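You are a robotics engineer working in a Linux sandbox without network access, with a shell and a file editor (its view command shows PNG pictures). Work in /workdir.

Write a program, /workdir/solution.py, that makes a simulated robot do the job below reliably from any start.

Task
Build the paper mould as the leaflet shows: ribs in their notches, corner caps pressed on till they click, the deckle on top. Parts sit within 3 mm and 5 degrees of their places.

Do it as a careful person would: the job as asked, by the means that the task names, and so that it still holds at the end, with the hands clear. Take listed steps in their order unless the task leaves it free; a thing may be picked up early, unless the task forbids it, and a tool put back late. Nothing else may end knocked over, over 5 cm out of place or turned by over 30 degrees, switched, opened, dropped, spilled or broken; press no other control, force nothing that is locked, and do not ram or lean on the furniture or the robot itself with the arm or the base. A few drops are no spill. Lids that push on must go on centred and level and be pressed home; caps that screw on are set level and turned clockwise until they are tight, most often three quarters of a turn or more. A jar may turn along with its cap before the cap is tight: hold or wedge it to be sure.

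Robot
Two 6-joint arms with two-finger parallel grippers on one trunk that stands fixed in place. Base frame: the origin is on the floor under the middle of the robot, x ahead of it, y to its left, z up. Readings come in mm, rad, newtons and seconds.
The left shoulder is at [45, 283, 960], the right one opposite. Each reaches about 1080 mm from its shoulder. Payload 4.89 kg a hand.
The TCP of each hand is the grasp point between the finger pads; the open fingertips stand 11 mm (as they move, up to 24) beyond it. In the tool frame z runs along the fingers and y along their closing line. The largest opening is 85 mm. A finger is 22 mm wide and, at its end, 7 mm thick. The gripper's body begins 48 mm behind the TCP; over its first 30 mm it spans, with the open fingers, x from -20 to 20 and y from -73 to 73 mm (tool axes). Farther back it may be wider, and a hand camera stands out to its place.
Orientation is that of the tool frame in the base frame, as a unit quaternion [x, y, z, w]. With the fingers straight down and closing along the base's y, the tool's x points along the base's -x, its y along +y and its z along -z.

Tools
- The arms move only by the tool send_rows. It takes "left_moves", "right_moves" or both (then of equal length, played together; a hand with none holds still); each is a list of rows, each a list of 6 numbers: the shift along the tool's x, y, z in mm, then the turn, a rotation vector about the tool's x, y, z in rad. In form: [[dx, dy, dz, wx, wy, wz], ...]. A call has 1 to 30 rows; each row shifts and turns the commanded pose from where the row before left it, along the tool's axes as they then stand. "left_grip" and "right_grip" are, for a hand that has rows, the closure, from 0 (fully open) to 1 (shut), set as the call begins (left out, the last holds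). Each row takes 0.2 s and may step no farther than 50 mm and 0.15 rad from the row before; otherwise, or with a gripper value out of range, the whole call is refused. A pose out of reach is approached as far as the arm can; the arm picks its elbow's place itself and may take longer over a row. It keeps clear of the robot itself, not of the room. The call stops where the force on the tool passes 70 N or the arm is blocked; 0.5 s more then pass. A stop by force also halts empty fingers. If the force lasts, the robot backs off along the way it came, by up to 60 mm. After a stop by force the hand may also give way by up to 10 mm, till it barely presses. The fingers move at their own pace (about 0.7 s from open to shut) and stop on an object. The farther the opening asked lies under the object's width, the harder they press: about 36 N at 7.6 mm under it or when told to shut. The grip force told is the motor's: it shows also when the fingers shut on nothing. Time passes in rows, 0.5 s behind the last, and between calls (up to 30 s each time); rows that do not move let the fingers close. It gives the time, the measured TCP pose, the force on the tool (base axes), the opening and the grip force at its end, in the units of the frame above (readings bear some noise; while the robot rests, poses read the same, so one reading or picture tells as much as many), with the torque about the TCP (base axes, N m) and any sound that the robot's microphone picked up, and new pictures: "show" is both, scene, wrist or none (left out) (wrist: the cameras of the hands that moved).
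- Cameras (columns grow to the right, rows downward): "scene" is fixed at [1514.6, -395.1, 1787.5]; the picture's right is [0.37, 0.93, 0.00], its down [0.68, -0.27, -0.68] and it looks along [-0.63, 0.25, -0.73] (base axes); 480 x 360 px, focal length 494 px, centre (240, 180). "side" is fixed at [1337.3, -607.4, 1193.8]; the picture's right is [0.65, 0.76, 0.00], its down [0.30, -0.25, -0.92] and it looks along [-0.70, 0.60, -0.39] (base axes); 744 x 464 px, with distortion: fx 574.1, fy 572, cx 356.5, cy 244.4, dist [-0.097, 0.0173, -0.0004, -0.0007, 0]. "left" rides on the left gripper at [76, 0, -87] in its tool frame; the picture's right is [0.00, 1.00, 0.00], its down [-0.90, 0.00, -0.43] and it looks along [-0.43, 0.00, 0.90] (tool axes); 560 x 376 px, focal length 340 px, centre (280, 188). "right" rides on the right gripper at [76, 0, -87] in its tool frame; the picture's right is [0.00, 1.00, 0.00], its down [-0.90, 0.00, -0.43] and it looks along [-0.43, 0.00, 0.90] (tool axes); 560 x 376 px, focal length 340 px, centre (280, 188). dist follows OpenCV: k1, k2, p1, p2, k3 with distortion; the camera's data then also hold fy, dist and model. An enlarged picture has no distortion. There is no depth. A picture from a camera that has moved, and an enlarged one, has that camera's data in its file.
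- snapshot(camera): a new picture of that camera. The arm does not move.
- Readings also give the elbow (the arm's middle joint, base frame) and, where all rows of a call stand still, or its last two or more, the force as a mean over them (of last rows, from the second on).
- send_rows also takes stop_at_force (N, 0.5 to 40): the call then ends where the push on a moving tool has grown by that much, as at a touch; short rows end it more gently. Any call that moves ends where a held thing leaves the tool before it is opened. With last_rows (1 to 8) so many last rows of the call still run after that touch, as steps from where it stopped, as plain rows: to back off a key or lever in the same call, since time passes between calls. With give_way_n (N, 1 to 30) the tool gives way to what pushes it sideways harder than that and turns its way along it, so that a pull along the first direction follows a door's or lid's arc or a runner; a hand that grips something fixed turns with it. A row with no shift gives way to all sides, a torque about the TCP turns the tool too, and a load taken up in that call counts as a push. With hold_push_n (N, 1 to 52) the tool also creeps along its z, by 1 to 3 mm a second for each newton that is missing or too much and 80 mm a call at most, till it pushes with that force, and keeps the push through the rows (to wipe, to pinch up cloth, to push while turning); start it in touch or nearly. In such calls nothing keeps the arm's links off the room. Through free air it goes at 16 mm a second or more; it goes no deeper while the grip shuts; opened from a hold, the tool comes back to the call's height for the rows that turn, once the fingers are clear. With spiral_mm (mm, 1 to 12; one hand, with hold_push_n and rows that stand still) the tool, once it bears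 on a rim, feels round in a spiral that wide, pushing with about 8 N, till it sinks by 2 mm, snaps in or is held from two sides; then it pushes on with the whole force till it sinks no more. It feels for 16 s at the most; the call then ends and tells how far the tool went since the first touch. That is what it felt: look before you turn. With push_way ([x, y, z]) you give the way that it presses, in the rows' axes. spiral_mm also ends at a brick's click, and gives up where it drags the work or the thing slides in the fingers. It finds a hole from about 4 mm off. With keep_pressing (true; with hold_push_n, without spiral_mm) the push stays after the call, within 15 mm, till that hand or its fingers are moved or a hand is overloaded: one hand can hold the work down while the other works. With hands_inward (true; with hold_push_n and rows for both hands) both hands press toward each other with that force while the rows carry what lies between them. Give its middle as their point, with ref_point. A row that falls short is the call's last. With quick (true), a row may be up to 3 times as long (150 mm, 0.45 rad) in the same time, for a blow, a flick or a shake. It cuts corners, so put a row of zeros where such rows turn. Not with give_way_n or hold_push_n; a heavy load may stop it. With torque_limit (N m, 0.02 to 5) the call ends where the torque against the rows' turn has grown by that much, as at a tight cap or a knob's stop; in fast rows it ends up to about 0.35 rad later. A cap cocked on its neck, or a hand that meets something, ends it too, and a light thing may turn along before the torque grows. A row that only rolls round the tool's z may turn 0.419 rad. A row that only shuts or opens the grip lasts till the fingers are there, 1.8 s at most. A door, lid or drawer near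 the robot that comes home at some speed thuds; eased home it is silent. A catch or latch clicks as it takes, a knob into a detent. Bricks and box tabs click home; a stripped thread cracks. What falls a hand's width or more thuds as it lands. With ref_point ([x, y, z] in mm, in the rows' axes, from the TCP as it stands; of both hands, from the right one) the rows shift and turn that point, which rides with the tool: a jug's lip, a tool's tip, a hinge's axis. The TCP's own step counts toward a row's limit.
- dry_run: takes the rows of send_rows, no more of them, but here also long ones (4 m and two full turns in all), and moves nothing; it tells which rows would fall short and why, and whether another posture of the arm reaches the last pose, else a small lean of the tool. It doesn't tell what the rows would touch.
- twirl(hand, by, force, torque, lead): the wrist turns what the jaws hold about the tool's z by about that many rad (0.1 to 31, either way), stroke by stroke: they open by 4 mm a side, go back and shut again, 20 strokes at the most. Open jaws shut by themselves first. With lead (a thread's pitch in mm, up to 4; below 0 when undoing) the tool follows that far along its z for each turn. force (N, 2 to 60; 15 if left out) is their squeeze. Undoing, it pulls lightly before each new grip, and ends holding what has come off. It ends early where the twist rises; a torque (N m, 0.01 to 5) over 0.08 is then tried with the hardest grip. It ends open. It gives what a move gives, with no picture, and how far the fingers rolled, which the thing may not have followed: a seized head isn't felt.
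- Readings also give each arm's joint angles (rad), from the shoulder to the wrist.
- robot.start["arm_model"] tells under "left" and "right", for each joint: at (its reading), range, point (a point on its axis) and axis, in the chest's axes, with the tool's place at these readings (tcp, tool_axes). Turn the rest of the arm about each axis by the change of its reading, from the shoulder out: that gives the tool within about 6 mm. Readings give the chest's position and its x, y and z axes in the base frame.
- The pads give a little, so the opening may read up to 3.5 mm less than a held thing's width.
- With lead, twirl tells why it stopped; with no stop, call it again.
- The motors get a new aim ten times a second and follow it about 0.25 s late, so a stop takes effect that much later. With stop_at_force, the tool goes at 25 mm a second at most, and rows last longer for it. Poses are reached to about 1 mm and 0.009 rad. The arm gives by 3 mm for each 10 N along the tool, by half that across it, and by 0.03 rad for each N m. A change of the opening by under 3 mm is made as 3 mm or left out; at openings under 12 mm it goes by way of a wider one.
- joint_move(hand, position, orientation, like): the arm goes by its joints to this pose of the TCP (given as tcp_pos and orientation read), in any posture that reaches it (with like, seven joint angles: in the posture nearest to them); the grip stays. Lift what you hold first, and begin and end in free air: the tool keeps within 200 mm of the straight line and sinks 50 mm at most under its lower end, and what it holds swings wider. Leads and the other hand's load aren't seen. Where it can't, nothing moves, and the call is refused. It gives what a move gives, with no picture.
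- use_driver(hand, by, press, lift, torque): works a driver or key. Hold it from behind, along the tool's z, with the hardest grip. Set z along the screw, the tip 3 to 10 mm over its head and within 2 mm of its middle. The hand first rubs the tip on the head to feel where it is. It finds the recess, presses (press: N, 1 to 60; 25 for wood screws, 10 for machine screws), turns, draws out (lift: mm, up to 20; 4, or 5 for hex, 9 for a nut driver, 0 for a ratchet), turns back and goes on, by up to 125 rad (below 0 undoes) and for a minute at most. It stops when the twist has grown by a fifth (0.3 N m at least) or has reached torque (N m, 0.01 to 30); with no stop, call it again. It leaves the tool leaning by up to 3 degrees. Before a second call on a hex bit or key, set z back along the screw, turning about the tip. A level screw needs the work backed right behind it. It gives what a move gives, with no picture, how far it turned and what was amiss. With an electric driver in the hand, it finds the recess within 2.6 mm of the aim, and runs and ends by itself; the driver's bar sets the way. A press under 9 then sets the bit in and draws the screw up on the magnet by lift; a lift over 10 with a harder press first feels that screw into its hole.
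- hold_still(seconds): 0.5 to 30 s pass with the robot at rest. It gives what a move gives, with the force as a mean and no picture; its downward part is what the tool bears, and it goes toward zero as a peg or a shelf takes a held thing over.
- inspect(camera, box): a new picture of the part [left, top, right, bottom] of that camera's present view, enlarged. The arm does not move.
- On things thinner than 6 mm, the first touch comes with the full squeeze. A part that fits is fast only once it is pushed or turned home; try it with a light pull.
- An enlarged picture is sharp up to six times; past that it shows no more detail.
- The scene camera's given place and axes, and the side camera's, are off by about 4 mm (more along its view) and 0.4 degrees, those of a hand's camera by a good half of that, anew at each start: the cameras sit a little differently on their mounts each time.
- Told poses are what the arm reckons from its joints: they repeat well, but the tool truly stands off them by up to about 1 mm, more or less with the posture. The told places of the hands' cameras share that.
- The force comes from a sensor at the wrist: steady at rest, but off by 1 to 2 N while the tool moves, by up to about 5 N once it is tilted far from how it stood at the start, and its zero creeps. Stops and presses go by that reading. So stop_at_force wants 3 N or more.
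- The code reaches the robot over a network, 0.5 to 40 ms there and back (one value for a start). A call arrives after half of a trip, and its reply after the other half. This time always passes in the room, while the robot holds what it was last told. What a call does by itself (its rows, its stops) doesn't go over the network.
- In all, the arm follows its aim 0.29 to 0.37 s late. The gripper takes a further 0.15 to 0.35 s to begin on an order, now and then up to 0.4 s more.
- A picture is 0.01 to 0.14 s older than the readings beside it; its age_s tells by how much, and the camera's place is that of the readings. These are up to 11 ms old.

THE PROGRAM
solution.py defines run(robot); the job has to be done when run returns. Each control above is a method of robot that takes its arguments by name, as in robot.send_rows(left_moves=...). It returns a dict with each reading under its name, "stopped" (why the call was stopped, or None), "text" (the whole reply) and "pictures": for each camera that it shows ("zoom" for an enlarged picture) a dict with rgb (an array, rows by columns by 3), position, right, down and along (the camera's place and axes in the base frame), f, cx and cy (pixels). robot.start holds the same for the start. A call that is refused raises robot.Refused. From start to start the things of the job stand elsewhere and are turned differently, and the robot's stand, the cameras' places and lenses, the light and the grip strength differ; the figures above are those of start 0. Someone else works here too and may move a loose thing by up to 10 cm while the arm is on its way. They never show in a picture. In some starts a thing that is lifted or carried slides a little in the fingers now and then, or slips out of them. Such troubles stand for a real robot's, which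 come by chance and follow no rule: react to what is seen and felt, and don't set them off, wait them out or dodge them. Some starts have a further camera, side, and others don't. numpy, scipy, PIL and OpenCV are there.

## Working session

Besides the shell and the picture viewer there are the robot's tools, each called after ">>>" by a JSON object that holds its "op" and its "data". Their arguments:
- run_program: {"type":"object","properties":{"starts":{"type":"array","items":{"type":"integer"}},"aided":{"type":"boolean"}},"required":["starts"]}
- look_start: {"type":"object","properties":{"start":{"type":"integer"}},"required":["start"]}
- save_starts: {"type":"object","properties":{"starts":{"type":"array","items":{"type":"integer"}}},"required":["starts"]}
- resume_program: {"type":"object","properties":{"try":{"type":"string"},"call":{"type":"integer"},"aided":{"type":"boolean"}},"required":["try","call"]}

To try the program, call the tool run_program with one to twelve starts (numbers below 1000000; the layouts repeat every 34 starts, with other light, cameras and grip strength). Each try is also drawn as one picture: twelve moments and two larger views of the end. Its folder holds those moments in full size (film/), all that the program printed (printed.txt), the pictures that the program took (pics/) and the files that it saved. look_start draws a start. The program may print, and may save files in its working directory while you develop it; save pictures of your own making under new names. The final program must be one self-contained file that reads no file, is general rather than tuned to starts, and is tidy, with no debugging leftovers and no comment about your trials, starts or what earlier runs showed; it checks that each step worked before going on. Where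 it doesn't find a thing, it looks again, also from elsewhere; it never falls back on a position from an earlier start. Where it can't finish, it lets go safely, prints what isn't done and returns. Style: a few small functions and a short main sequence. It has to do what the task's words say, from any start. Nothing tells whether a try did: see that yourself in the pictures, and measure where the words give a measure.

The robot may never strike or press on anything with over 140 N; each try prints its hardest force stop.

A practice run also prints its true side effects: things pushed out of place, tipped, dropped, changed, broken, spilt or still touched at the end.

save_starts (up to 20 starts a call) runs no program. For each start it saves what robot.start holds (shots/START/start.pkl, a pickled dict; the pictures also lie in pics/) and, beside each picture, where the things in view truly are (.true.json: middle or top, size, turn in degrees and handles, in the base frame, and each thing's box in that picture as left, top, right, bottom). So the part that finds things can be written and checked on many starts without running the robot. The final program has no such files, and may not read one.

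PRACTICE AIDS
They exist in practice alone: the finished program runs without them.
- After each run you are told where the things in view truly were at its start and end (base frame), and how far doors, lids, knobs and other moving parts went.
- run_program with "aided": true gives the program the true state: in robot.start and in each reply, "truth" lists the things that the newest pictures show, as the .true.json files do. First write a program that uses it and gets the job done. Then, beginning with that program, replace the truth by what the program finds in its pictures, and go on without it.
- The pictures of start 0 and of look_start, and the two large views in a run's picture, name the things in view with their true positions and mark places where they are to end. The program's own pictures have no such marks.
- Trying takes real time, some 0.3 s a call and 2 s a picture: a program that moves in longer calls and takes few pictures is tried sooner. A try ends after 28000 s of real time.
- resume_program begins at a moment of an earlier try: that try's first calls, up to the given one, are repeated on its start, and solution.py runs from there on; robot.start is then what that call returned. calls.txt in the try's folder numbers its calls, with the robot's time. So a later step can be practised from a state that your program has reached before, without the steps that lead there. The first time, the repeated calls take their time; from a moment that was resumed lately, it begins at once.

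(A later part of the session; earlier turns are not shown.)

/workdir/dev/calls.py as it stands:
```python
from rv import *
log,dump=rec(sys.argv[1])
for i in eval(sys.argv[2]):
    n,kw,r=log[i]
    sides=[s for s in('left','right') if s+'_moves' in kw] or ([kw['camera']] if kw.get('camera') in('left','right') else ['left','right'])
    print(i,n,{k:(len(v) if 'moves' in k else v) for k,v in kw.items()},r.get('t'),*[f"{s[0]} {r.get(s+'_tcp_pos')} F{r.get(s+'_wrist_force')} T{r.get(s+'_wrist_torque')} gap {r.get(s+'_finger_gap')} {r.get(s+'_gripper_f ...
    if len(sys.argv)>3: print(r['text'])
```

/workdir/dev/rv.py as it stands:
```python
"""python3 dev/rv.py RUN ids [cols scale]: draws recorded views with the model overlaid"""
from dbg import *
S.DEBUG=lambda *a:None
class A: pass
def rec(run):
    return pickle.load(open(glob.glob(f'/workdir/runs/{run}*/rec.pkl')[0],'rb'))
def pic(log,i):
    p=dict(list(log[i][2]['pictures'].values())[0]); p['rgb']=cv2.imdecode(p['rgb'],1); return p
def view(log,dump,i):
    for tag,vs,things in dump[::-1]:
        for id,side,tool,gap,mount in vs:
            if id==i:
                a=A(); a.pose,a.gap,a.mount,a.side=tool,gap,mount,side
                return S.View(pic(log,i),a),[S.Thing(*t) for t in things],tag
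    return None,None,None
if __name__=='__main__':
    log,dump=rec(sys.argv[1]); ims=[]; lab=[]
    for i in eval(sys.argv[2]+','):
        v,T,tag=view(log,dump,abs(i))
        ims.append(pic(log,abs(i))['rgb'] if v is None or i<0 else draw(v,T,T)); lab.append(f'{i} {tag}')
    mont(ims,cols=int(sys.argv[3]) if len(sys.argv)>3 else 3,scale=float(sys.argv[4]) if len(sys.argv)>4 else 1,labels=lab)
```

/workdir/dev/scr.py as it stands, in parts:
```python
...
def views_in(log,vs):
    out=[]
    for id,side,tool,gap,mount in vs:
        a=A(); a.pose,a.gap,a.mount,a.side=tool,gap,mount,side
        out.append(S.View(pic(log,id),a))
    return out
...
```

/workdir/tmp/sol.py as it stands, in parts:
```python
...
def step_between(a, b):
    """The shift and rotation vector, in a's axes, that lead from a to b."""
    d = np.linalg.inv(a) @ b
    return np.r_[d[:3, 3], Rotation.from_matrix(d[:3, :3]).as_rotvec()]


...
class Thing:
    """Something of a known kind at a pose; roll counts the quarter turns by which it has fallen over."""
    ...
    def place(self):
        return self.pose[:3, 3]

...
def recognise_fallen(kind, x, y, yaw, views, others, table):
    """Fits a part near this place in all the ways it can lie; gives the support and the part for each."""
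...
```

>>> {"op": "run_program", "data": {"starts": [157,167,168,169,170,171,172,173,174,175,193]}}

```text
start 157: the program ran to its end; ended at 718 s after 500 calls; force stops 0; side effects: none; picture: runs/030_start157/film.png
truly, at the start (base frame, mm): labelled side rail middle [620.0, -163.0, 757.0], turned 180.0 degrees; plain side rail middle [613.0, -205.0, 757.0], turned -178.0 degrees; end rail middle [355.0, -109.0, 751.0], turned 111.0 degrees; end rail middle [514.0, 21.0, 753.0], turned 5.0 degrees; mould rib middle [798.0, -191.0, 747.0], turned -170.0 degrees; mould rib middle [618.0, -21.0, 749.0], turned 124.0 degrees; mould rib middle [993.0, -107.0, 747.0], turned 6.0 degrees; mould rib middle [941.0, 103.0, 747.0], turned 18.0 degrees; wire screen middle [319.0, 69.0, 757.0], turned 19.0 degrees; deckle frame middle [812.0, 33.0, 746.0], turned 88.0 degrees; corner cap middle [554.0, -244.0, 748.0], turned 28.0 degrees; corner cap middle [249.0, -159.0, 748.0], turned 84.0 degrees; corner cap middle [461.0, -245.0, 748.0], turned -18.0 degrees; corner cap middle [364.0, -247.0, 748.0], turned -23.0 degrees; mould leaflet middle [658.0, 304.0, 873.0], turned 1.0 degrees
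truly, at the end (base frame, mm): labelled side rail middle [598.0, -99.0, 759.0], turned 0.0 degrees; plain side rail middle [598.0, 39.0, 759.0], turned 180.0 degrees; end rail middle [693.0, -30.0, 753.0], turned -180.0 degrees; end rail middle [505.0, -30.0, 753.0], turned -180.0 degrees; mould rib middle [581.0, -31.0, 757.0], turned 180.0 degrees; mould rib middle [547.0, -30.0, 757.0], turned -180.0 degrees; mould rib middle [650.0, -30.0, 757.0], turned 0.0 degrees; mould rib middle [615.0, -30.0, 757.0], turned 180.0 degrees; wire screen middle [598.0, -30.0, 765.0], turned 0.0 degrees; deckle frame middle [597.0, -30.0, 773.0], turned -180.0 degrees; corner cap middle [504.0, 39.0, 775.0], turned 28.0 degrees; corner cap middle [692.0, 39.0, 775.0], turned 85.0 degrees; corner cap middle [504.0, -99.0, 775.0], turned -18.0 degrees; corner cap middle [692.0, -99.0, 775.0], turned -23.0 degrees
plain side rail: the fingers met something on the way to the side rail
The mould is built.

start 167: the program ran to its end; ended at 683 s after 476 calls; force stops 0; side effects: none; picture: runs/030_start167/film.png
truly, at the start (base frame, mm): labelled side rail middle [700.0, -99.0, 759.0], turned 0.0 degrees; plain side rail middle [700.0, -205.0, 757.0], turned -180.0 degrees; end rail middle [707.0, -50.0, 753.0], turned 97.0 degrees; end rail middle [424.0, -116.0, 751.0], turned 66.0 degrees; mould rib middle [1048.0, -164.0, 747.0], turned 63.0 degrees; mould rib middle [853.0, -95.0, 747.0], turned -2.0 degrees; mould rib middle [931.0, -192.0, 747.0], turned -3.0 degrees; mould rib middle [754.0, -144.0, 747.0], turned 97.0 degrees; wire screen middle [473.0, 42.0, 757.0], turned -6.0 degrees; deckle frame middle [1002.0, 18.0, 746.0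], turned -176.0 degrees; corner cap middle [551.0, -148.0, 748.0], turned 139.0 degrees; corner cap middle [619.0, -163.0, 748.0], turned 164.0 degrees; corner cap middle [552.0, -207.0, 748.0], turned 149.0 degrees; corner cap middle [515.0, -235.0, 748.0], turned -152.0 degrees; mould leaflet middle [702.0, 267.0, 873.0], turned 1.0 degrees
truly, at the end (base frame, mm): labelled side rail middle [702.0, -99.0, 759.0], turned 0.0 degrees; plain side rail middle [702.0, 39.0, 759.0], turned -180.0 degrees; end rail middle [607.0, -29.0, 753.0], turned 180.0 degrees; end rail middle [795.0, -30.0, 753.0], turned 0.0 degrees; mould rib middle [753.0, -29.0, 757.0], turned 0.0 degrees; mould rib middle [685.0, -29.0, 757.0], turned 0.0 degrees; mould rib middle [719.0, -30.0, 757.0], turned 0.0 degrees; mould rib middle [651.0, -30.0, 757.0], turned -180.0 degrees; wire screen middle [701.0, -30.0, 765.0], turned 0.0 degrees; deckle frame middle [701.0, -30.0, 773.0], turned 180.0 degrees; corner cap middle [608.0, 39.0, 775.0], turned 139.0 degrees; corner cap middle [608.0, -99.0, 775.0], turned 164.0 degrees; corner cap middle [796.0, -99.0, 775.0], turned 150.0 degrees; corner cap middle [796.0, 39.0, 775.0], turned -152.0 degrees
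rib 2: the rib is not in the fingers
The mould is built.

start 168: the program ran to its end; ended at 644 s after 484 calls; force stops 0; side effects: none; picture: runs/030_start168/film.png
truly, at the start (base frame, mm): labelled side rail middle [633.0, -83.0, 759.0], turned -178.0 degrees; plain side rail middle [714.0, -152.0, 757.0], turned -179.0 degrees; end rail middle [471.0, -123.0, 751.0], turned 6.0 degrees; end rail middle [687.0, 6.0, 753.0], turned -65.0 degrees; mould rib middle [1018.0, -133.0, 747.0], turned -7.0 degrees; mould rib middle [854.0, -69.0, 747.0], turned -67.0 degrees; mould rib middle [842.0, -207.0, 747.0], turned -106.0 degrees; mould rib middle [953.0, -121.0, 747.0], turned -13.0 degrees; wire screen middle [451.0, 87.0, 757.0], turned -6.0 degrees; deckle frame middle [937.0, 69.0, 746.0], turned 6.0 degrees; corner cap middle [311.0, -48.0, 748.0], turned 34.0 degrees; corner cap middle [411.0, -132.0, 748.0], turned -32.0 degrees; corner cap middle [419.0, -96.0, 748.0], turned -177.0 degrees; corner cap middle [345.0, -163.0, 748.0], turned 23.0 degrees; mould leaflet middle [763.0, 332.0, 873.0], turned 5.0 degrees
truly, at the end (base frame, mm): labelled side rail middle [649.0, -49.0, 759.0], turned 0.0 degrees; plain side rail middle [649.0, 88.0, 759.0], turned 180.0 degrees; end rail middle [555.0, 19.0, 753.0], turned 0.0 degrees; end rail middle [743.0, 19.0, 753.0], turned 0.0 degrees; mould rib middle [700.0, 19.0, 757.0], turned 0.0 degrees; mould rib middle [598.0, 18.0, 757.0], turned 0.0 degrees; mould rib middle [632.0, 20.0, 757.0], turned 180.0 degrees; mould rib middle [666.0, 18.0, 757.0], turned 0.0 degrees; wire screen middle [649.0, 20.0, 765.0], turned 0.0 degrees; deckle frame middle [648.0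, 19.0, 773.0], turned 0.0 degrees; corner cap middle [743.0, 88.0, 775.0], turned 34.0 degrees; corner cap middle [555.0, 89.0, 775.0], turned -33.0 degrees; corner cap middle [743.0, -50.0, 775.0], turned 23.0 degrees
The mould is built.

start 169: the program ran to its end; ended at 681 s after 482 calls; force stops 0; side effects: none; picture: runs/030_start169/film.png
truly, at the start (base frame, mm): labelled side rail middle [649.0, -47.0, 759.0], turned -2.0 degrees; plain side rail middle [618.0, -155.0, 757.0], turned 177.0 degrees; end rail middle [464.0, -120.0, 751.0], turned 1.0 degrees; end rail middle [425.0, -108.0, 751.0], turned 0.0 degrees; mould rib middle [815.0, -116.0, 747.0], turned -176.0 degrees; mould rib middle [849.0, -113.0, 747.0], turned -3.0 degrees; mould rib middle [970.0, -80.0, 747.0], turned 144.0 degrees; mould rib middle [665.0, 58.0, 749.0], turned -122.0 degrees; wire screen middle [438.0, 82.0, 757.0], turned 3.0 degrees; deckle frame middle [918.0, 119.0, 746.0], turned -23.0 degrees; corner cap middle [718.0, -97.0, 748.0], turned -44.0 degrees; corner cap middle [520.0, -106.0, 748.0], turned 9.0 degrees; corner cap middle [382.0, -180.0, 748.0], turned -62.0 degrees; mould leaflet middle [558.0, 294.0, 873.0], turned 1.0 degrees
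truly, at the end (base frame, mm): labelled side rail middle [650.0, -49.0, 759.0], turned 0.0 degrees; plain side rail middle [650.0, 89.0, 759.0], turned 180.0 degrees; end rail middle [556.0, 19.0, 753.0], turned 0.0 degrees; end rail middle [744.0, 20.0, 753.0], turned 0.0 degrees; mould rib middle [633.0, 20.0, 757.0], turned -180.0 degrees; mould rib middle [667.0, 18.0, 757.0], turned 0.0 degrees; mould rib middle [701.0, 18.0, 757.0], turned -180.0 degrees; mould rib middle [599.0, 18.0, 757.0], turned 0.0 degrees; wire screen middle [650.0, 20.0, 765.0], turned 0.0 degrees; deckle frame middle [650.0, 19.0, 773.0], turned 0.0 degrees; corner cap middle [556.0, 89.0, 775.0], turned -44.0 degrees; corner cap middle [556.0, -49.0, 775.0], turned 9.0 degrees; corner cap middle [744.0, 89.0, 775.0], turned -61.0 degrees; corner cap middle [744.0, -50.0, 775.0], turned 97.0 degrees; mould leaflet middle [558.0, 294.0, 873.0], turned 1.0 degrees
rib 3: the rib is not in the fingers
The mould is built.

start 170: the program ran to its end; ended at 977 s after 733 calls; force stops 0; side effects: none; picture: runs/030_start170/film.png
truly, at the start (base frame, mm): labelled side rail middle [650.0, -49.0, 759.0], turned 0.0 degrees; plain side rail middle [685.0, -174.0, 757.0], turned -178.0 degrees; end rail middle [490.0, -113.0, 751.0], turned 15.0 degrees; end rail middle [426.0, -101.0, 751.0], turned 0.0 degrees; mould rib middle [637.0, -121.0, 747.0], turned 85.0 degrees; mould rib middle [745.0, 102.0, 749.0], turned -162.0 degrees; mould rib middle [883.0, -118.0, 747.0], turned -14.0 degrees; mould rib middle [968.0, -133.0, 747.0], turned -154.0 degrees; wire screen middle [350.0, 85.0, 757.0], turned -5.0 degrees; deckle frame middle [912.0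, 69.0, 746.0], turned -1.0 degrees; corner cap middle [343.0, -36.0, 748.0], turned 53.0 degrees; corner cap middle [656.0, -4.0, 750.0], turned -149.0 degrees; corner cap middle [621.0, 67.0, 750.0], turned -63.0 degrees; mould leaflet middle [694.0, 328.0, 873.0], turned 8.0 degrees
truly, at the end (base frame, mm): labelled side rail middle [651.0, -48.0, 759.0], turned 0.0 degrees; plain side rail middle [652.0, 90.0, 759.0], turned 180.0 degrees; end rail middle [557.0, 21.0, 753.0], turned 0.0 degrees; end rail middle [745.0, 21.0, 753.0], turned 0.0 degrees; mould rib middle [635.0, 20.0, 757.0], turned 180.0 degrees; mould rib middle [600.0, 20.0, 757.0], turned 0.0 degrees; mould rib middle [668.0, 20.0, 757.0], turned 0.0 degrees; mould rib middle [703.0, 20.0, 757.0], turned 0.0 degrees; wire screen middle [651.0, 22.0, 765.0], turned 0.0 degrees; deckle frame middle [651.0, 22.0, 773.0], turned 0.0 degrees; corner cap middle [558.0, 90.0, 775.0], turned 52.0 degrees; corner cap middle [745.0, -48.0, 775.0], turned -149.0 degrees; corner cap middle [746.0, 90.0, 775.0], turned -160.0 degrees; corner cap middle [557.0, -48.0, 775.0], turned -63.0 degrees
plain side rail: the right arm did not get to [650.  89. 828.]: stopped in row 6 (right hand): the held thing left the tool; the commanded pose is now the measured one
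plain side rail: the side rail was lost over its place
plain side rail: the side rail is no longer where it was
rib 4: the right arm did not get to [ 714. -152.  783.]: stopped in row 6 (right hand): the held thing left the tool; the commanded pose is now the measured one
rib 4: the rib does not go into its place
The mould is built.

start 171: the program ran to its end; ended at 654 s after 495 calls; force stops 0; side effects: none; picture: runs/030_start171/film.png
truly, at the start (base frame, mm): labelled side rail middle [611.0, -94.0, 758.0], turned -3.0 degrees; plain side rail middle [612.0, -145.0, 757.0], turned 179.0 degrees; end rail middle [449.0, -113.0, 751.0], turned -10.0 degrees; end rail middle [350.0, -101.0, 751.0], turned 173.0 degrees; mould rib middle [563.0, 44.0, 749.0], turned -7.0 degrees; mould rib middle [755.0, -114.0, 747.0], turned 0.0 degrees; mould rib middle [845.0, -93.0, 747.0], turned 1.0 degrees; mould rib middle [917.0, -133.0, 747.0], turned 157.0 degrees; wire screen middle [368.0, 120.0, 757.0], turned -4.0 degrees; deckle frame middle [861.0, 78.0, 746.0], turned 180.0 degrees; corner cap middle [286.0, -136.0, 748.0], turned -50.0 degrees; corner cap middle [354.0, -209.0, 748.0], turned 105.0 degrees; corner cap middle [548.0, -198.0, 748.0], turned -4.0 degrees; corner cap middle [400.0, -184.0, 748.0], turned 108.0 degrees; mould leaflet middle [593.0, 346.0, 873.0], turned 2.0 degrees
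truly, at the end (base frame, mm): labelled side rail middle [601.0, -49.0, 759.0], turned 0.0 degrees; plain side rail middle [602.0, 89.0, 759.0], turned 180.0 degrees; end rail middle [507.0, 20.0, 753.0], turned -1.0 degrees; end rail middle [695.0, 20.0, 753.0], turned 179.0 degrees; mould rib middle [551.0, 19.0, 757.0], turned -1.0 degrees; mould rib middle [584.0, 19.0, 757.0], turned -1.0 degrees; mould rib middle [618.0, 19.0, 757.0], turned -1.0 degrees; mould rib middle [652.0, 20.0, 757.0], turned 179.0 degrees; wire screen middle [601.0, 20.0, 765.0], turned -1.0 degrees; deckle frame middle [601.0, 20.0, 773.0], turned 179.0 degrees; corner cap middle [695.0, -49.0, 775.0], turned 102.0 degrees; corner cap middle [507.0, -48.0, 775.0], turned 2.0 degrees; mould leaflet middle [593.0, 346.0, 873.0], turned 2.0 degrees
cap 1: the cap is not in the fingers
The mould is built.

start 172: the program ran to its end; ended at 829 s after 584 calls; force stops 0; side effects: none; picture: runs/030_start172/film.png
truly, at the start (base frame, mm): labelled side rail middle [701.0, -79.0, 759.0], turned -158.0 degrees; plain side rail middle [721.0, -181.0, 757.0], turned 169.0 degrees; end rail middle [619.0, 38.0, 753.0], turned -124.0 degrees; end rail middle [397.0, -73.0, 751.0], turned -10.0 degrees; mould rib middle [889.0, -114.0, 747.0], turned 3.0 degrees; mould rib middle [848.0, -131.0, 747.0], turned 0.0 degrees; mould rib middle [1029.0, -114.0, 747.0], turned 1.0 degrees; mould rib middle [950.0, -124.0, 747.0], turned -6.0 degrees; wire screen middle [380.0, 123.0, 757.0], turned -8.0 degrees; deckle frame middle [928.0, 101.0, 746.0], turned -165.0 degrees; corner cap middle [565.0, -157.0, 748.0], turned 177.0 degrees; corner cap middle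 [298.0, -133.0, 748.0], turned 88.0 degrees; corner cap middle [446.0, -192.0, 748.0], turned -87.0 degrees; corner cap middle [305.0, 2.0, 748.0], turned -43.0 degrees; mould leaflet middle [594.0, 338.0, 873.0], turned 1.0 degrees
truly, at the end (base frame, mm): labelled side rail middle [650.0, -50.0, 759.0], turned 0.0 degrees; plain side rail middle [649.0, 88.0, 759.0], turned -180.0 degrees; end rail middle [743.0, 20.0, 753.0], turned -180.0 degrees; end rail middle [555.0, 19.0, 753.0], turned 0.0 degrees; mould rib middle [633.0, 19.0, 757.0], turned 0.0 degrees; mould rib middle [599.0, 18.0, 757.0], turned 0.0 degrees; mould rib middle [701.0, 18.0, 757.0], turned 0.0 degrees; mould rib middle [667.0, 19.0, 757.0], turned 0.0 degrees; wire screen middle [649.0, 19.0, 765.0], turned 0.0 degrees; deckle frame middle [649.0, 19.0, 773.0], turned 180.0 degrees; corner cap middle [556.0, -50.0, 775.0], turned 176.0 degrees; corner cap middle [743.0, 89.0, 775.0], turned 87.0 degrees; corner cap middle [744.0, -50.0, 775.0], turned -88.0 degrees; corner cap middle [555.0, 88.0, 775.0], turned -44.0 degrees; mould leaflet middle [594.0, 338.0, 873.0], turned 1.0 degrees
end rail 1: the right arm did not get to [554.  20. 827.]: stopped in row 4 (right hand): the held thing left the tool; the commanded pose is now the measured one
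rib 3: the right arm did not get to [797. -66. 781.]: stopped in row 4 (right hand): the held thing left the tool; the commanded pose is now the measured one
The mould is built.

start 173: the program ran to its end; ended at 670 s after 470 calls; force stops 0; side effects: none; picture: runs/030_start173/film.png
truly, at the start (base frame, mm): labelled side rail middle [700.0, -99.0, 759.0], turned 0.0 degrees; plain side rail middle [695.0, -195.0, 757.0], turned -178.0 degrees; end rail middle [532.0, -150.0, 751.0], turned 1.0 degrees; end rail middle [459.0, -158.0, 751.0], turned -9.0 degrees; mould rib middle [754.0, -22.0, 749.0], turned -124.0 degrees; mould rib middle [630.0, 2.0, 749.0], turned -152.0 degrees; mould rib middle [899.0, -217.0, 747.0], turned -118.0 degrees; mould rib middle [1083.0, -202.0, 747.0], turned 141.0 degrees; wire screen middle [412.0, 32.0, 757.0], turned -3.0 degrees; deckle frame middle [1006.0, 47.0, 746.0], turned 19.0 degrees; corner cap middle [570.0, -134.0, 748.0], turned 4.0 degrees; corner cap middle [656.0, -244.0, 748.0], turned -39.0 degrees; corner cap middle [648.0, -155.0, 748.0], turned 22.0 degrees; corner cap middle [356.0, -135.0, 748.0], turned 110.0 degrees; mould leaflet middle [596.0, 260.0, 873.0], turned -7.0 degrees
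truly, at the end (base frame, mm): labelled side rail middle [701.0, -99.0, 759.0], turned 0.0 degrees; plain side rail middle [701.0, 39.0, 759.0], turned 180.0 degrees; end rail middle [607.0, -30.0, 753.0], turned 0.0 degrees; end rail middle [795.0, -30.0, 753.0], turned 0.0 degrees; mould rib middle [684.0, -31.0, 757.0], turned -180.0 degrees; mould rib middle [650.0, -31.0, 757.0], turned 0.0 degrees; mould rib middle [718.0, -29.0, 757.0], turned 180.0 degrees; mould rib middle [752.0, -31.0, 757.0], turned 180.0 degrees; wire screen middle [701.0, -31.0, 765.0], turned 0.0 degrees; deckle frame middle [701.0, -31.0, 773.0], turned 0.0 degrees; corner cap middle [607.0, -99.0, 775.0], turned 4.0 degrees; corner cap middle [795.0, -99.0, 775.0], turned -38.0 degrees; corner cap middle [607.0, 39.0, 775.0], turned 21.0 degrees; corner cap middle [795.0, 39.0, 775.0], turned 109.0 degrees
The mould is built.

start 174: the program ran to its end; ended at 662 s after 481 calls; force stops 0; side effects: none; picture: runs/030_start174/film.png
truly, at the start (base frame, mm): labelled side rail middle [689.0, 56.0, 759.0], turned -136.0 degrees; plain side rail middle [694.0, -254.0, 757.0], turned 1.0 degrees; end rail middle [704.0, -77.0, 753.0], turned -94.0 degrees; end rail middle [626.0, -163.0, 751.0], turned 89.0 degrees; mould rib middle [865.0, -192.0, 747.0], turned 12.0 degrees; mould rib middle [915.0, -192.0, 747.0], turned 5.0 degrees; mould rib middle [949.0, -186.0, 747.0], turned -1.0 degrees; mould rib middle [1053.0, -173.0, 747.0], turned -8.0 degrees; wire screen middle [420.0, 56.0, 757.0], turned 3.0 degrees; deckle frame middle [941.0, 47.0, 746.0], turned -1.0 degrees; corner cap middle [535.0, -89.0, 748.0], turned 52.0 degrees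; corner cap middle [355.0, -229.0, 748.0], turned 109.0 degrees; corner cap middle [475.0, -169.0, 748.0], turned -23.0 degrees; corner cap middle [475.0, -137.0, 748.0], turned 53.0 degrees; mould leaflet middle [681.0, 273.0, 873.0], turned 0.0 degrees
truly, at the end (base frame, mm): labelled side rail middle [702.0, -99.0, 759.0], turned 0.0 degrees; plain side rail middle [701.0, 39.0, 759.0], turned -179.0 degrees; end rail middle [795.0, -29.0, 753.0], turned 0.0 degrees; end rail middle [607.0, -30.0, 753.0], turned -180.0 degrees; mould rib middle [650.0, -30.0, 757.0], turned 0.0 degrees; mould rib middle [684.0, -30.0, 757.0], turned 0.0 degrees; mould rib middle [718.0, -31.0, 757.0], turned 0.0 degrees; mould rib middle [752.0, -30.0, 757.0], turned 0.0 degrees; wire screen middle [701.0, -30.0, 765.0], turned 1.0 degrees; deckle frame middle [700.0, -30.0, 773.0], turned 0.0 degrees; corner cap middle [608.0, -99.0, 775.0], turned 52.0 degrees; corner cap middle [795.0, 40.0, 775.0], turned 109.0 degrees; corner cap middle [796.0, -98.0, 775.0], turned -22.0 degrees; corner cap middle [607.0, 39.0, 775.0], turned 52.0 degrees
The mould is built.

start 175: the program ran to its end; ended at 887 s after 611 calls; force stops 0; side effects: none; picture: runs/030_start175/film.png
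truly, at the start (base frame, mm): labelled side rail middle [750.0, 1.0, 759.0], turned 0.0 degrees; plain side rail middle [750.0, -105.0, 757.0], turned 180.0 degrees; end rail middle [577.0, -57.0, 751.0], turned 0.0 degrees; end rail middle [535.0, -69.0, 751.0], turned -2.0 degrees; mould rib middle [793.0, 83.0, 749.0], turned 134.0 degrees; mould rib middle [725.0, -45.0, 747.0], turned -86.0 degrees; mould rib middle [923.0, -91.0, 747.0], turned 144.0 degrees; mould rib middle [1019.0, -87.0, 747.0], turned -10.0 degrees; wire screen middle [522.0, 135.0, 757.0], turned -5.0 degrees; deckle frame middle [1053.0, 99.0, 746.0], turned -3.0 degrees; corner cap middle [786.0, -162.0, 748.0], turned -125.0 degrees; corner cap middle [486.0, 13.0, 748.0], turned 92.0 degrees; corner cap middle [668.0, -152.0, 748.0], turned -121.0 degrees; mould leaflet middle [805.0, 382.0, 873.0], turned -4.0 degrees
truly, at the end (base frame, mm): labelled side rail middle [751.0, 1.0, 759.0], turned 0.0 degrees; plain side rail middle [752.0, 139.0, 759.0], turned 180.0 degrees; end rail middle [657.0, 70.0, 753.0], turned 0.0 degrees; end rail middle [845.0, 69.0, 753.0], turned 0.0 degrees; mould rib middle [701.0, 71.0, 757.0], turned -1.0 degrees; mould rib middle [735.0, 71.0, 757.0], turned 179.0 degrees; mould rib middle [769.0, 70.0, 757.0], turned 179.0 degrees; mould rib middle [802.0, 69.0, 757.0], turned -1.0 degrees; wire screen middle [751.0, 70.0, 765.0], turned -1.0 degrees; deckle frame middle [751.0, 70.0, 779.0], turned 0.0 degrees; corner cap middle [845.0, 0.0, 775.0], turned -125.0 degrees; corner cap middle [657.0, 1.0, 776.0], turned -121.0 degrees; corner cap middle [846.0, 138.0, 775.0], turned -60.0 degrees
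deckle: the deckle is not in its place
deckle: the frame is no longer where it was
deckle: no loose deckle is in sight
deckle: the frame is no longer where it was
deckle: the frame is no longer where it was
deckle: the frame is no longer where it was
Not done: deckle

start 193: the program ran to its end; ended at 763 s after 515 calls; force stops 0; side effects: none; picture: runs/030_start193/film.png
truly, at the start (base frame, mm): labelled side rail middle [695.0, 26.0, 759.0], turned 178.0 degrees; plain side rail middle [774.0, -128.0, 757.0], turned -170.0 degrees; end rail middle [541.0, -3.0, 751.0], turned 2.0 degrees; end rail middle [482.0, -62.0, 751.0], turned 7.0 degrees; mould rib middle [687.0, 161.0, 749.0], turned 171.0 degrees; mould rib middle [927.0, -84.0, 747.0], turned -160.0 degrees; mould rib middle [730.0, 156.0, 749.0], turned 2.0 degrees; mould rib middle [1035.0, -98.0, 747.0], turned 27.0 degrees; wire screen middle [397.0, 121.0, 757.0], turned 0.0 degrees; deckle frame middle [961.0, 109.0, 746.0], turned -14.0 degrees; corner cap middle [393.0, -105.0, 748.0], turned 33.0 degrees; corner cap middle [621.0, -140.0, 748.0], turned 108.0 degrees; corner cap middle [688.0, -59.0, 748.0], turned 10.0 degrees; corner cap middle [371.0, -37.0, 748.0], turned 72.0 degrees; mould leaflet middle [615.0, 374.0, 873.0], turned -8.0 degrees
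truly, at the end (base frame, mm): labelled side rail middle [702.0, 0.0, 759.0], turned 0.0 degrees; plain side rail middle [701.0, 139.0, 759.0], turned 180.0 degrees; end rail middle [607.0, 70.0, 753.0], turned 0.0 degrees; end rail middle [795.0, 69.0, 753.0], turned 0.0 degrees; mould rib middle [651.0, 70.0, 757.0], turned -180.0 degrees; mould rib middle [719.0, 69.0, 757.0], turned 0.0 degrees; mould rib middle [685.0, 68.0, 757.0], turned 0.0 degrees; mould rib middle [753.0, 69.0, 757.0], turned -180.0 degrees; wire screen middle [702.0, 69.0, 765.0], turned 0.0 degrees; deckle frame middle [701.0, 70.0, 773.0], turned 0.0 degrees; corner cap middle [796.0, 0.0, 775.0], turned 33.0 degrees; corner cap middle [607.0, 139.0, 775.0], turned 108.0 degrees; corner cap middle [608.0, 1.0, 775.0], turned 10.0 degrees; corner cap middle [795.0, 139.0, 775.0], turned 72.0 degrees; mould leaflet middle [615.0, 374.0, 873.0], turned -8.0 degrees
plain side rail: the side rail is no longer where it was
The mould is built.
```

```bash
cd /workdir; grep -A45 -m1 "STEP deckle" runs/030_start175/log.txt | cut -c1-190; for d in runs/030_*; do echo "$(basename $d | cut -c10-) n=$(grep -c holes $d/log.txt) $(grep ' screen P' $d/log.txt | awk '{print $(NF-3)}' | sort | head -1) $(grep threaded $d/log.txt | cut -d' ' -f3- | tr '\n' ' ') $(grep holes $d/log.txt | tail -1 | cut -d' ' -f3-)"; done
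```

```text
#423 STEP deckle
#423 fit in <deckle [1054.8   99.3  740.6] -2.5> left P[-62.5 -69.   28.8][180.   28.6 180. ]
#425 frame 0.81 [-1.22 -0.53 -0.34|-2 -0 2.2] (v425)
#427 refit <deckle [1054.   100.   739.8] -2.6> 0.99 v427
#431 gripped <deckle [1054.   100.   739.8] -2.6> 21.90 [-0.69 -1.06 0.02|4 -7 5.0]
#434 held <deckle [750.2  71.2 820.7] -0.4> (0.92 0.92) [-1.66 0.21 0.53|-1 -5 5.1] (v434)
#435 settle 0 [-1.23 -1.29 -0.00|0 0 5.3] 1.95
#437 held <deckle [753.   70.8 787.9] -0.6> (0.95 0.95) [0.77 -0.01 -0.17|1 -4 1.1] (v436 v437)
#437 align 0 [-2.01 -1.24 -0.00|0 0 4.7] 2.52
#438 settle 1 [-0.47 0.03 -0.00|0 0 4.3] 0.59
#440 held <deckle [751.5  69.7 788.9] -0.5> (0.94 0.94) [0.08 0.01 -0.08|1 0 0.7] (v439 v440)
#440 align 1 [-0.53 -0.06 -0.00|0 0 2.8] 0.67
#441 lowered 1.25 [ 2.3 -0.9  2.2] [1.03 -0.04 1.25|18 -14 -7.9]
#448 frame 0.43 [0.90 -0.95 0.26|2 2 7.6] (v446 v447 v448)
#448   single <deckle [752.1  68.5 767.5] 0.2> 0.43 (0.43)
#448 placed <deckle [752.1  68.5 767.5] 0.2> False 0.44 (v446 v447 v448)
#448 TROUBLE the deckle is not in its place
#449 put back P[778.4  89.3 907.8][-179.1  -26.4 -150. ] 85.20 v449
#456 frame 0.42 [0.27 -0.17 0.00|-0 -1 3.9] (v454 v455 v456)
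#456   single <deckle [752.1  68.5 767.5] 0.3> 0.44 (0.44)
#456 placed <deckle [752.1  68.5 767.5] 0.3> False 0.13 (v454 v455 v456)
#459 frame 0.34 [-1.27 0.41 -0.08|2 1 -2.5] (v457 v458 v459)
#459 TROUBLE the frame is no longer where it was
#460 put back P[778.1  88.7 908.3][-179.1  -26.4 -150. ] 85.20 v460
#467 frame 0.44 [0.82 -0.72 0.53|-3 -3 -1.2] (v465 v466 v467)
#484 trials deckle 
#506 trials deckle 
#524 trials deckle 
#524 loose () (deckle)
#524 STEP deckle
#542 trials deckle 
#564 trials deckle 
#582 trials deckle 
#582 loose () (deckle)
#582 TROUBLE no loose deckle is in sight
#583 put back P[956.4 -36.1 915.9][168.5 -30.9  65.4] 85.20 v583
#590 frame 0.28 [0.60 0.49 -0.39|-0 3 2.0] (v588 v589 v590)
#590 TROUBLE the frame is no longer where it was
#591 put back P[733.   42.6 903.3][179.8 -25.5  60. ] 85.20 v591
#598 frame 0.30 [0.39 0.04 0.02|0 -0 22.2] (v596 v597 v598)
#598 TROUBLE the frame is no longer where it was
#599 put back P[733.7  43.2 903.3][179.9 -25.5  59.9] 85.20 v599
#606 frame 0.30 [0.31 0.07 -0.76|-0 -0 -13.1] (v604 v605 v606)
#606 TROUBLE the frame is no longer where it was
#607 put back P[733.8  43.  904.1][180.  -25.5  59.9] 85.20 v607
#611 end 887.30 926.45 52.51
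157 n=3 0.98 18.01 -0.10  [  0.31  -0.29 -18.61   0.22  -0.26 -18.13   0.32   0.1  -17.4    0.22   0.1  -17.9 ]
167 n=2 0.97 17.89 -0.50  [ -0.48   0.34 -17.93  -0.15   0.34 -17.96  -0.03   0.32 -17.26  -0.37   0.33 -18.43]
168 n=3 0.99 17.84 0.40  [  0.31  -0.78 -18.02   0.33  -0.13 -17.84   0.32   0.09 -17.53   0.33  -0.47 -17.95]
169 n=2 0.93 17.81 -0.20  [  0.32  -0.06 -17.61  -1.12  -0.06 -18.78  -1.28   0.06 -17.87   0.11   0.06 -16.97]
170 n=6 0.91 18.07 6.60 17.44 2.70  [  0.39   0.08 -16.8    0.39   0.08 -16.95  -0.45  -0.66 -18.17  -0.52  -0.66 -17.85]
171 n=5 0.93 17.87 0.50  [  0.93  -0.38 -17.29   0.32  -0.37 -18.54  -0.01  -0.18 -17.83   0.22  -0.18 -17.84]
172 n=3 0.96 17.72 0.50  [  0.16   0.02 -18.03   0.53   0.02 -18.     0.68   0.39 -16.84  -0.4    0.4  -18.  ]
173 n=2 0.96 18.40 -0.40  [ -0.06   0.21 -18.83  -0.49   0.21 -18.51  -0.25   0.39 -18.11  -0.28   0.39 -18.14]
174 n=4 0.96 17.98 1.60  [ -1.25   0.31 -18.32   0.13   0.31 -17.76  -0.22  -0.07 -17.52  -0.54  -0.07 -18.31]
175 n=3 0.96 18.35 0.50  [ -0.13  -0.21 -18.53   0.2    0.25 -17.95  -0.13   0.43 -18.01   0.2   -0.34 -18.9 ]
193 n=3 0.99 17.93 0.90  [  0.23  -0.62 -18.16  -0.24  -0.05 -18.22   0.23   0.29 -17.83  -0.24  -0.5  -17.52]
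```

```bash
cd /workdir; python3 dev/rv.py 030_start175 '439,440,-446,-447' 2 1.2; python3 dev/calls.py 030_start175 'range(438,446)' | cut -c1-250
```

```text
438 send_rows {'left_moves': 5} 646.8 l [689.4, 1.3, 817.6] F[1.0, -0.3, -0.3] T[-0.07, 0.25, 0.02] gap 21.9 21.0 
439 snapshot {'camera': 'left'} None l None FNone TNone gap None None 
440 inspect {'camera': 'left', 'box': [336, 62, 560, 212]} None l None FNone TNone gap None None 
441 send_rows {'left_moves': 18, 'stop_at_force': 9} 651.3 l [689.4, 1.1, 795.9] F[2.3, -0.9, 2.2] T[0.08, 0.25, 0.0] gap 22.5 21.4 stopped in row 18 (left hand): the force on the tool changed by as muc
442 send_rows {'left_moves': 1, 'left_grip': 0.6176470588235294} 652.4 l [689.5, 1.2, 795.9] F[1.0, -0.1, 1.0] T[-0.01, 0.16, -0.01] gap 32.7 0.1 
443 send_rows {'left_moves': 6} 654.3 l [690.0, 2.6, 860.8] F[1.6, -0.2, 0.7] T[0.01, 0.24, -0.01] gap 32.7 0.1 
444 send_rows {'left_moves': 1, 'left_grip': 0.0} 655.8 l [690.0, 2.5, 860.9] F[1.8, 0.1, 0.7] T[-0.05, 0.27, -0.05] gap 85.2 0.1 
445 send_rows {'left_moves': 11} 658.7 l [778.4, 89.3, 907.8] F[-0.6, -0.1, 1.2] T[0.1, -0.1, 0.05] gap 85.2 0.1 
```

View /workdir/tmp/a.png

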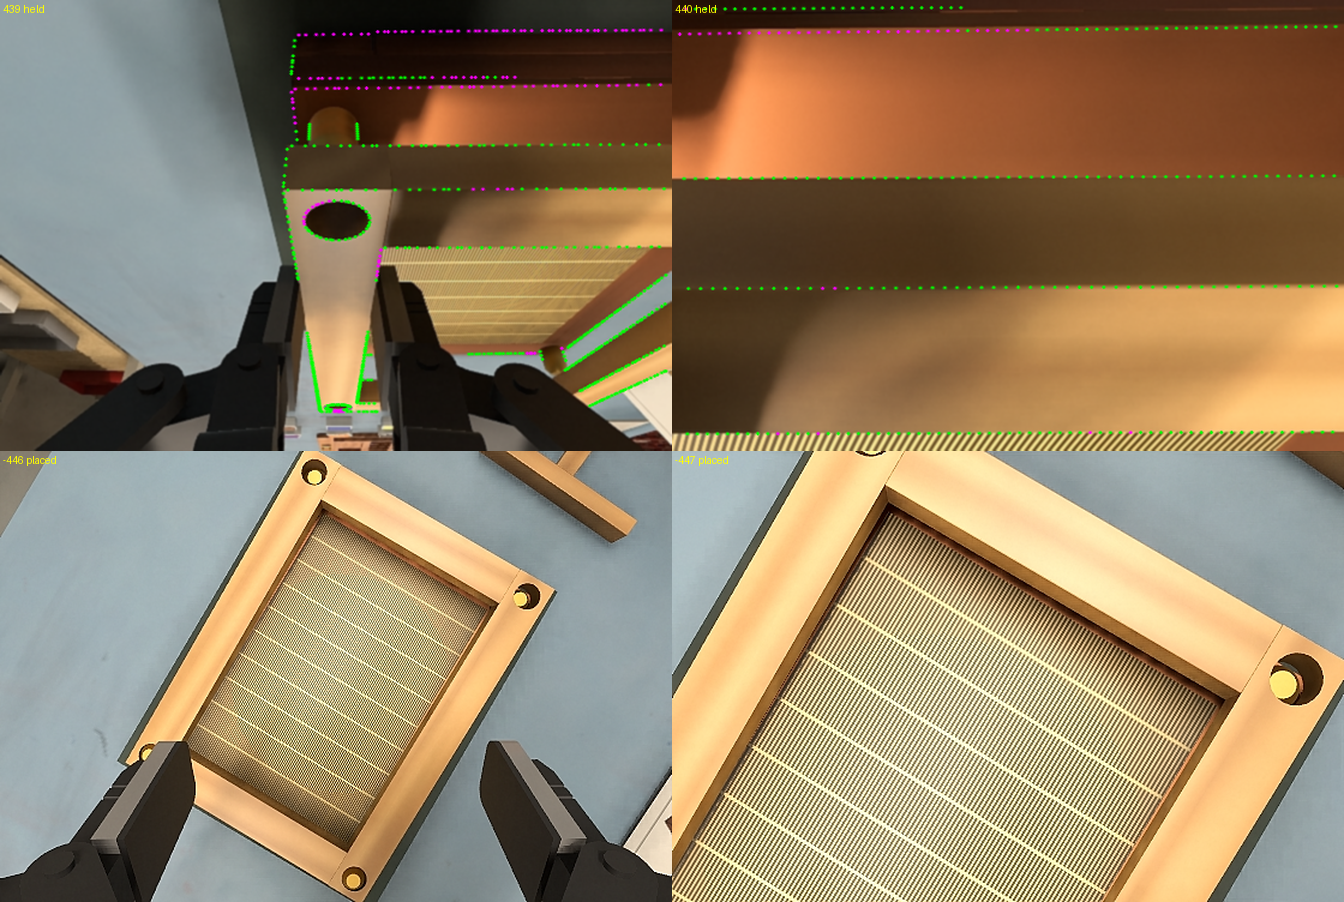

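```bash
cd /workdir/dev; cat p9.py; cat > dk.py <<'E'
from scr import *
import time
log,dump=rec('030_start175')
tag,vs,things=[d for d in dump if d[0]=='placed' and d[1][0][0]==446][0]
T=[S.Thing(*t) for t in things]; others=[t for t in T if t.kind!='deckle']
V=views_in(log,vs)
for dx,dy,a in ((0,0,0),(7,0,0),(0,7,0),(-7,-7,0),(0,0,.05),(12,0,0),(0,12,0),(10,-10,-.05)):
    t0=time.time()
    for f,t in S.recognise_fallen('deckle',751+dx,70+dy,a,V,others,740):
        print(dx,dy,a,round(f,2),t.place.round(1),S.step_between(np.eye(4),t.pose)[3:].round(3),round(time.time()-t0,2))
E
python3 dk.py
```

```text
# probe: lets carried parts fall, tilted, during a whole build
_travel = Arm.travel
_F = {"dice": None, "left": 4}
def _faulty(self, goal, pace=45.0, together=False):
    bench = self.bench
    if _F["dice"] is None:
        _F["dice"] = np.random.default_rng(int(abs(bench.robot.start["left_tcp_pos"][0]) * 10))
    dice = _F["dice"]
    if self.held and self.gap > 3 and _F["left"] and pace == 30.0 and dice.random() < (0.9 if self.held.kind == "deckle" else 0.12 if bench.setbacks else 0.25) and (
            self.held.kind == "deckle" and not bench.setbacks or _F["left"] > 1):
        for other in bench.arms:
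            if other is not self and not other.parked: other.park()
        poses = self.route(goal, pace)
        if poses:
            poses = [p for p in poses[:max(3, int(len(poses) * dice.uniform(0.3, 1.0)))]]
            self.follow(poses)
            self.slide(self.stops_over(self.aim)[0])
            kind = self.held.kind
            for angle in np.array([1, -1, 0.7, -0.7, 0]) * dice.choice([-1, 1]) * dice.uniform(0.45, 0.9) * (kind != "deckle"):
                twist = self.aim @ shifted(z=15) @ (turned(y=angle) if kind == "cap" else turned(x=angle)) @ shifted(z=-15)
                if self.can_take([twist], 10)[0]:
                    self.slide(twist); break
            _F["left"] -= 1
            DEBUG("DROP", self.held, self.load)
            self.set_gap(60); self.set_gap(0)
            raise Trouble("injected drop: the held thing left the tool")
    return _travel(self, goal, pace, together)
Arm.travel = _faulty
0 0 0 0.58 [753.1  68.5 778.6] [ 0.01  0.03 -0.01] 0.33
7 0 0 0.58 [753.   68.5 778.5] [ 0.01  0.03 -0.01] 0.3
0 7 0 0.58 [753.1  68.5 778.6] [ 0.01  0.03 -0.01] 0.29
-7 -7 0 0.58 [753.1  68.5 778.5] [ 0.01  0.03 -0.01] 0.28
0 0 0.05 0.58 [753.1  68.5 778.6] [ 0.01  0.03 -0.01] 0.28
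12 0 0 0.5 [752.9  72.  779.3] [0.01 0.01 0.  ] 0.27
0 12 0 0.5 [753.   72.  779.3] [0.01 0.01 0.  ] 0.28
10 -10 -0.05 0.58 [753.1  68.5 778.5] [ 0.01  0.03 -0.01] 0.36
```

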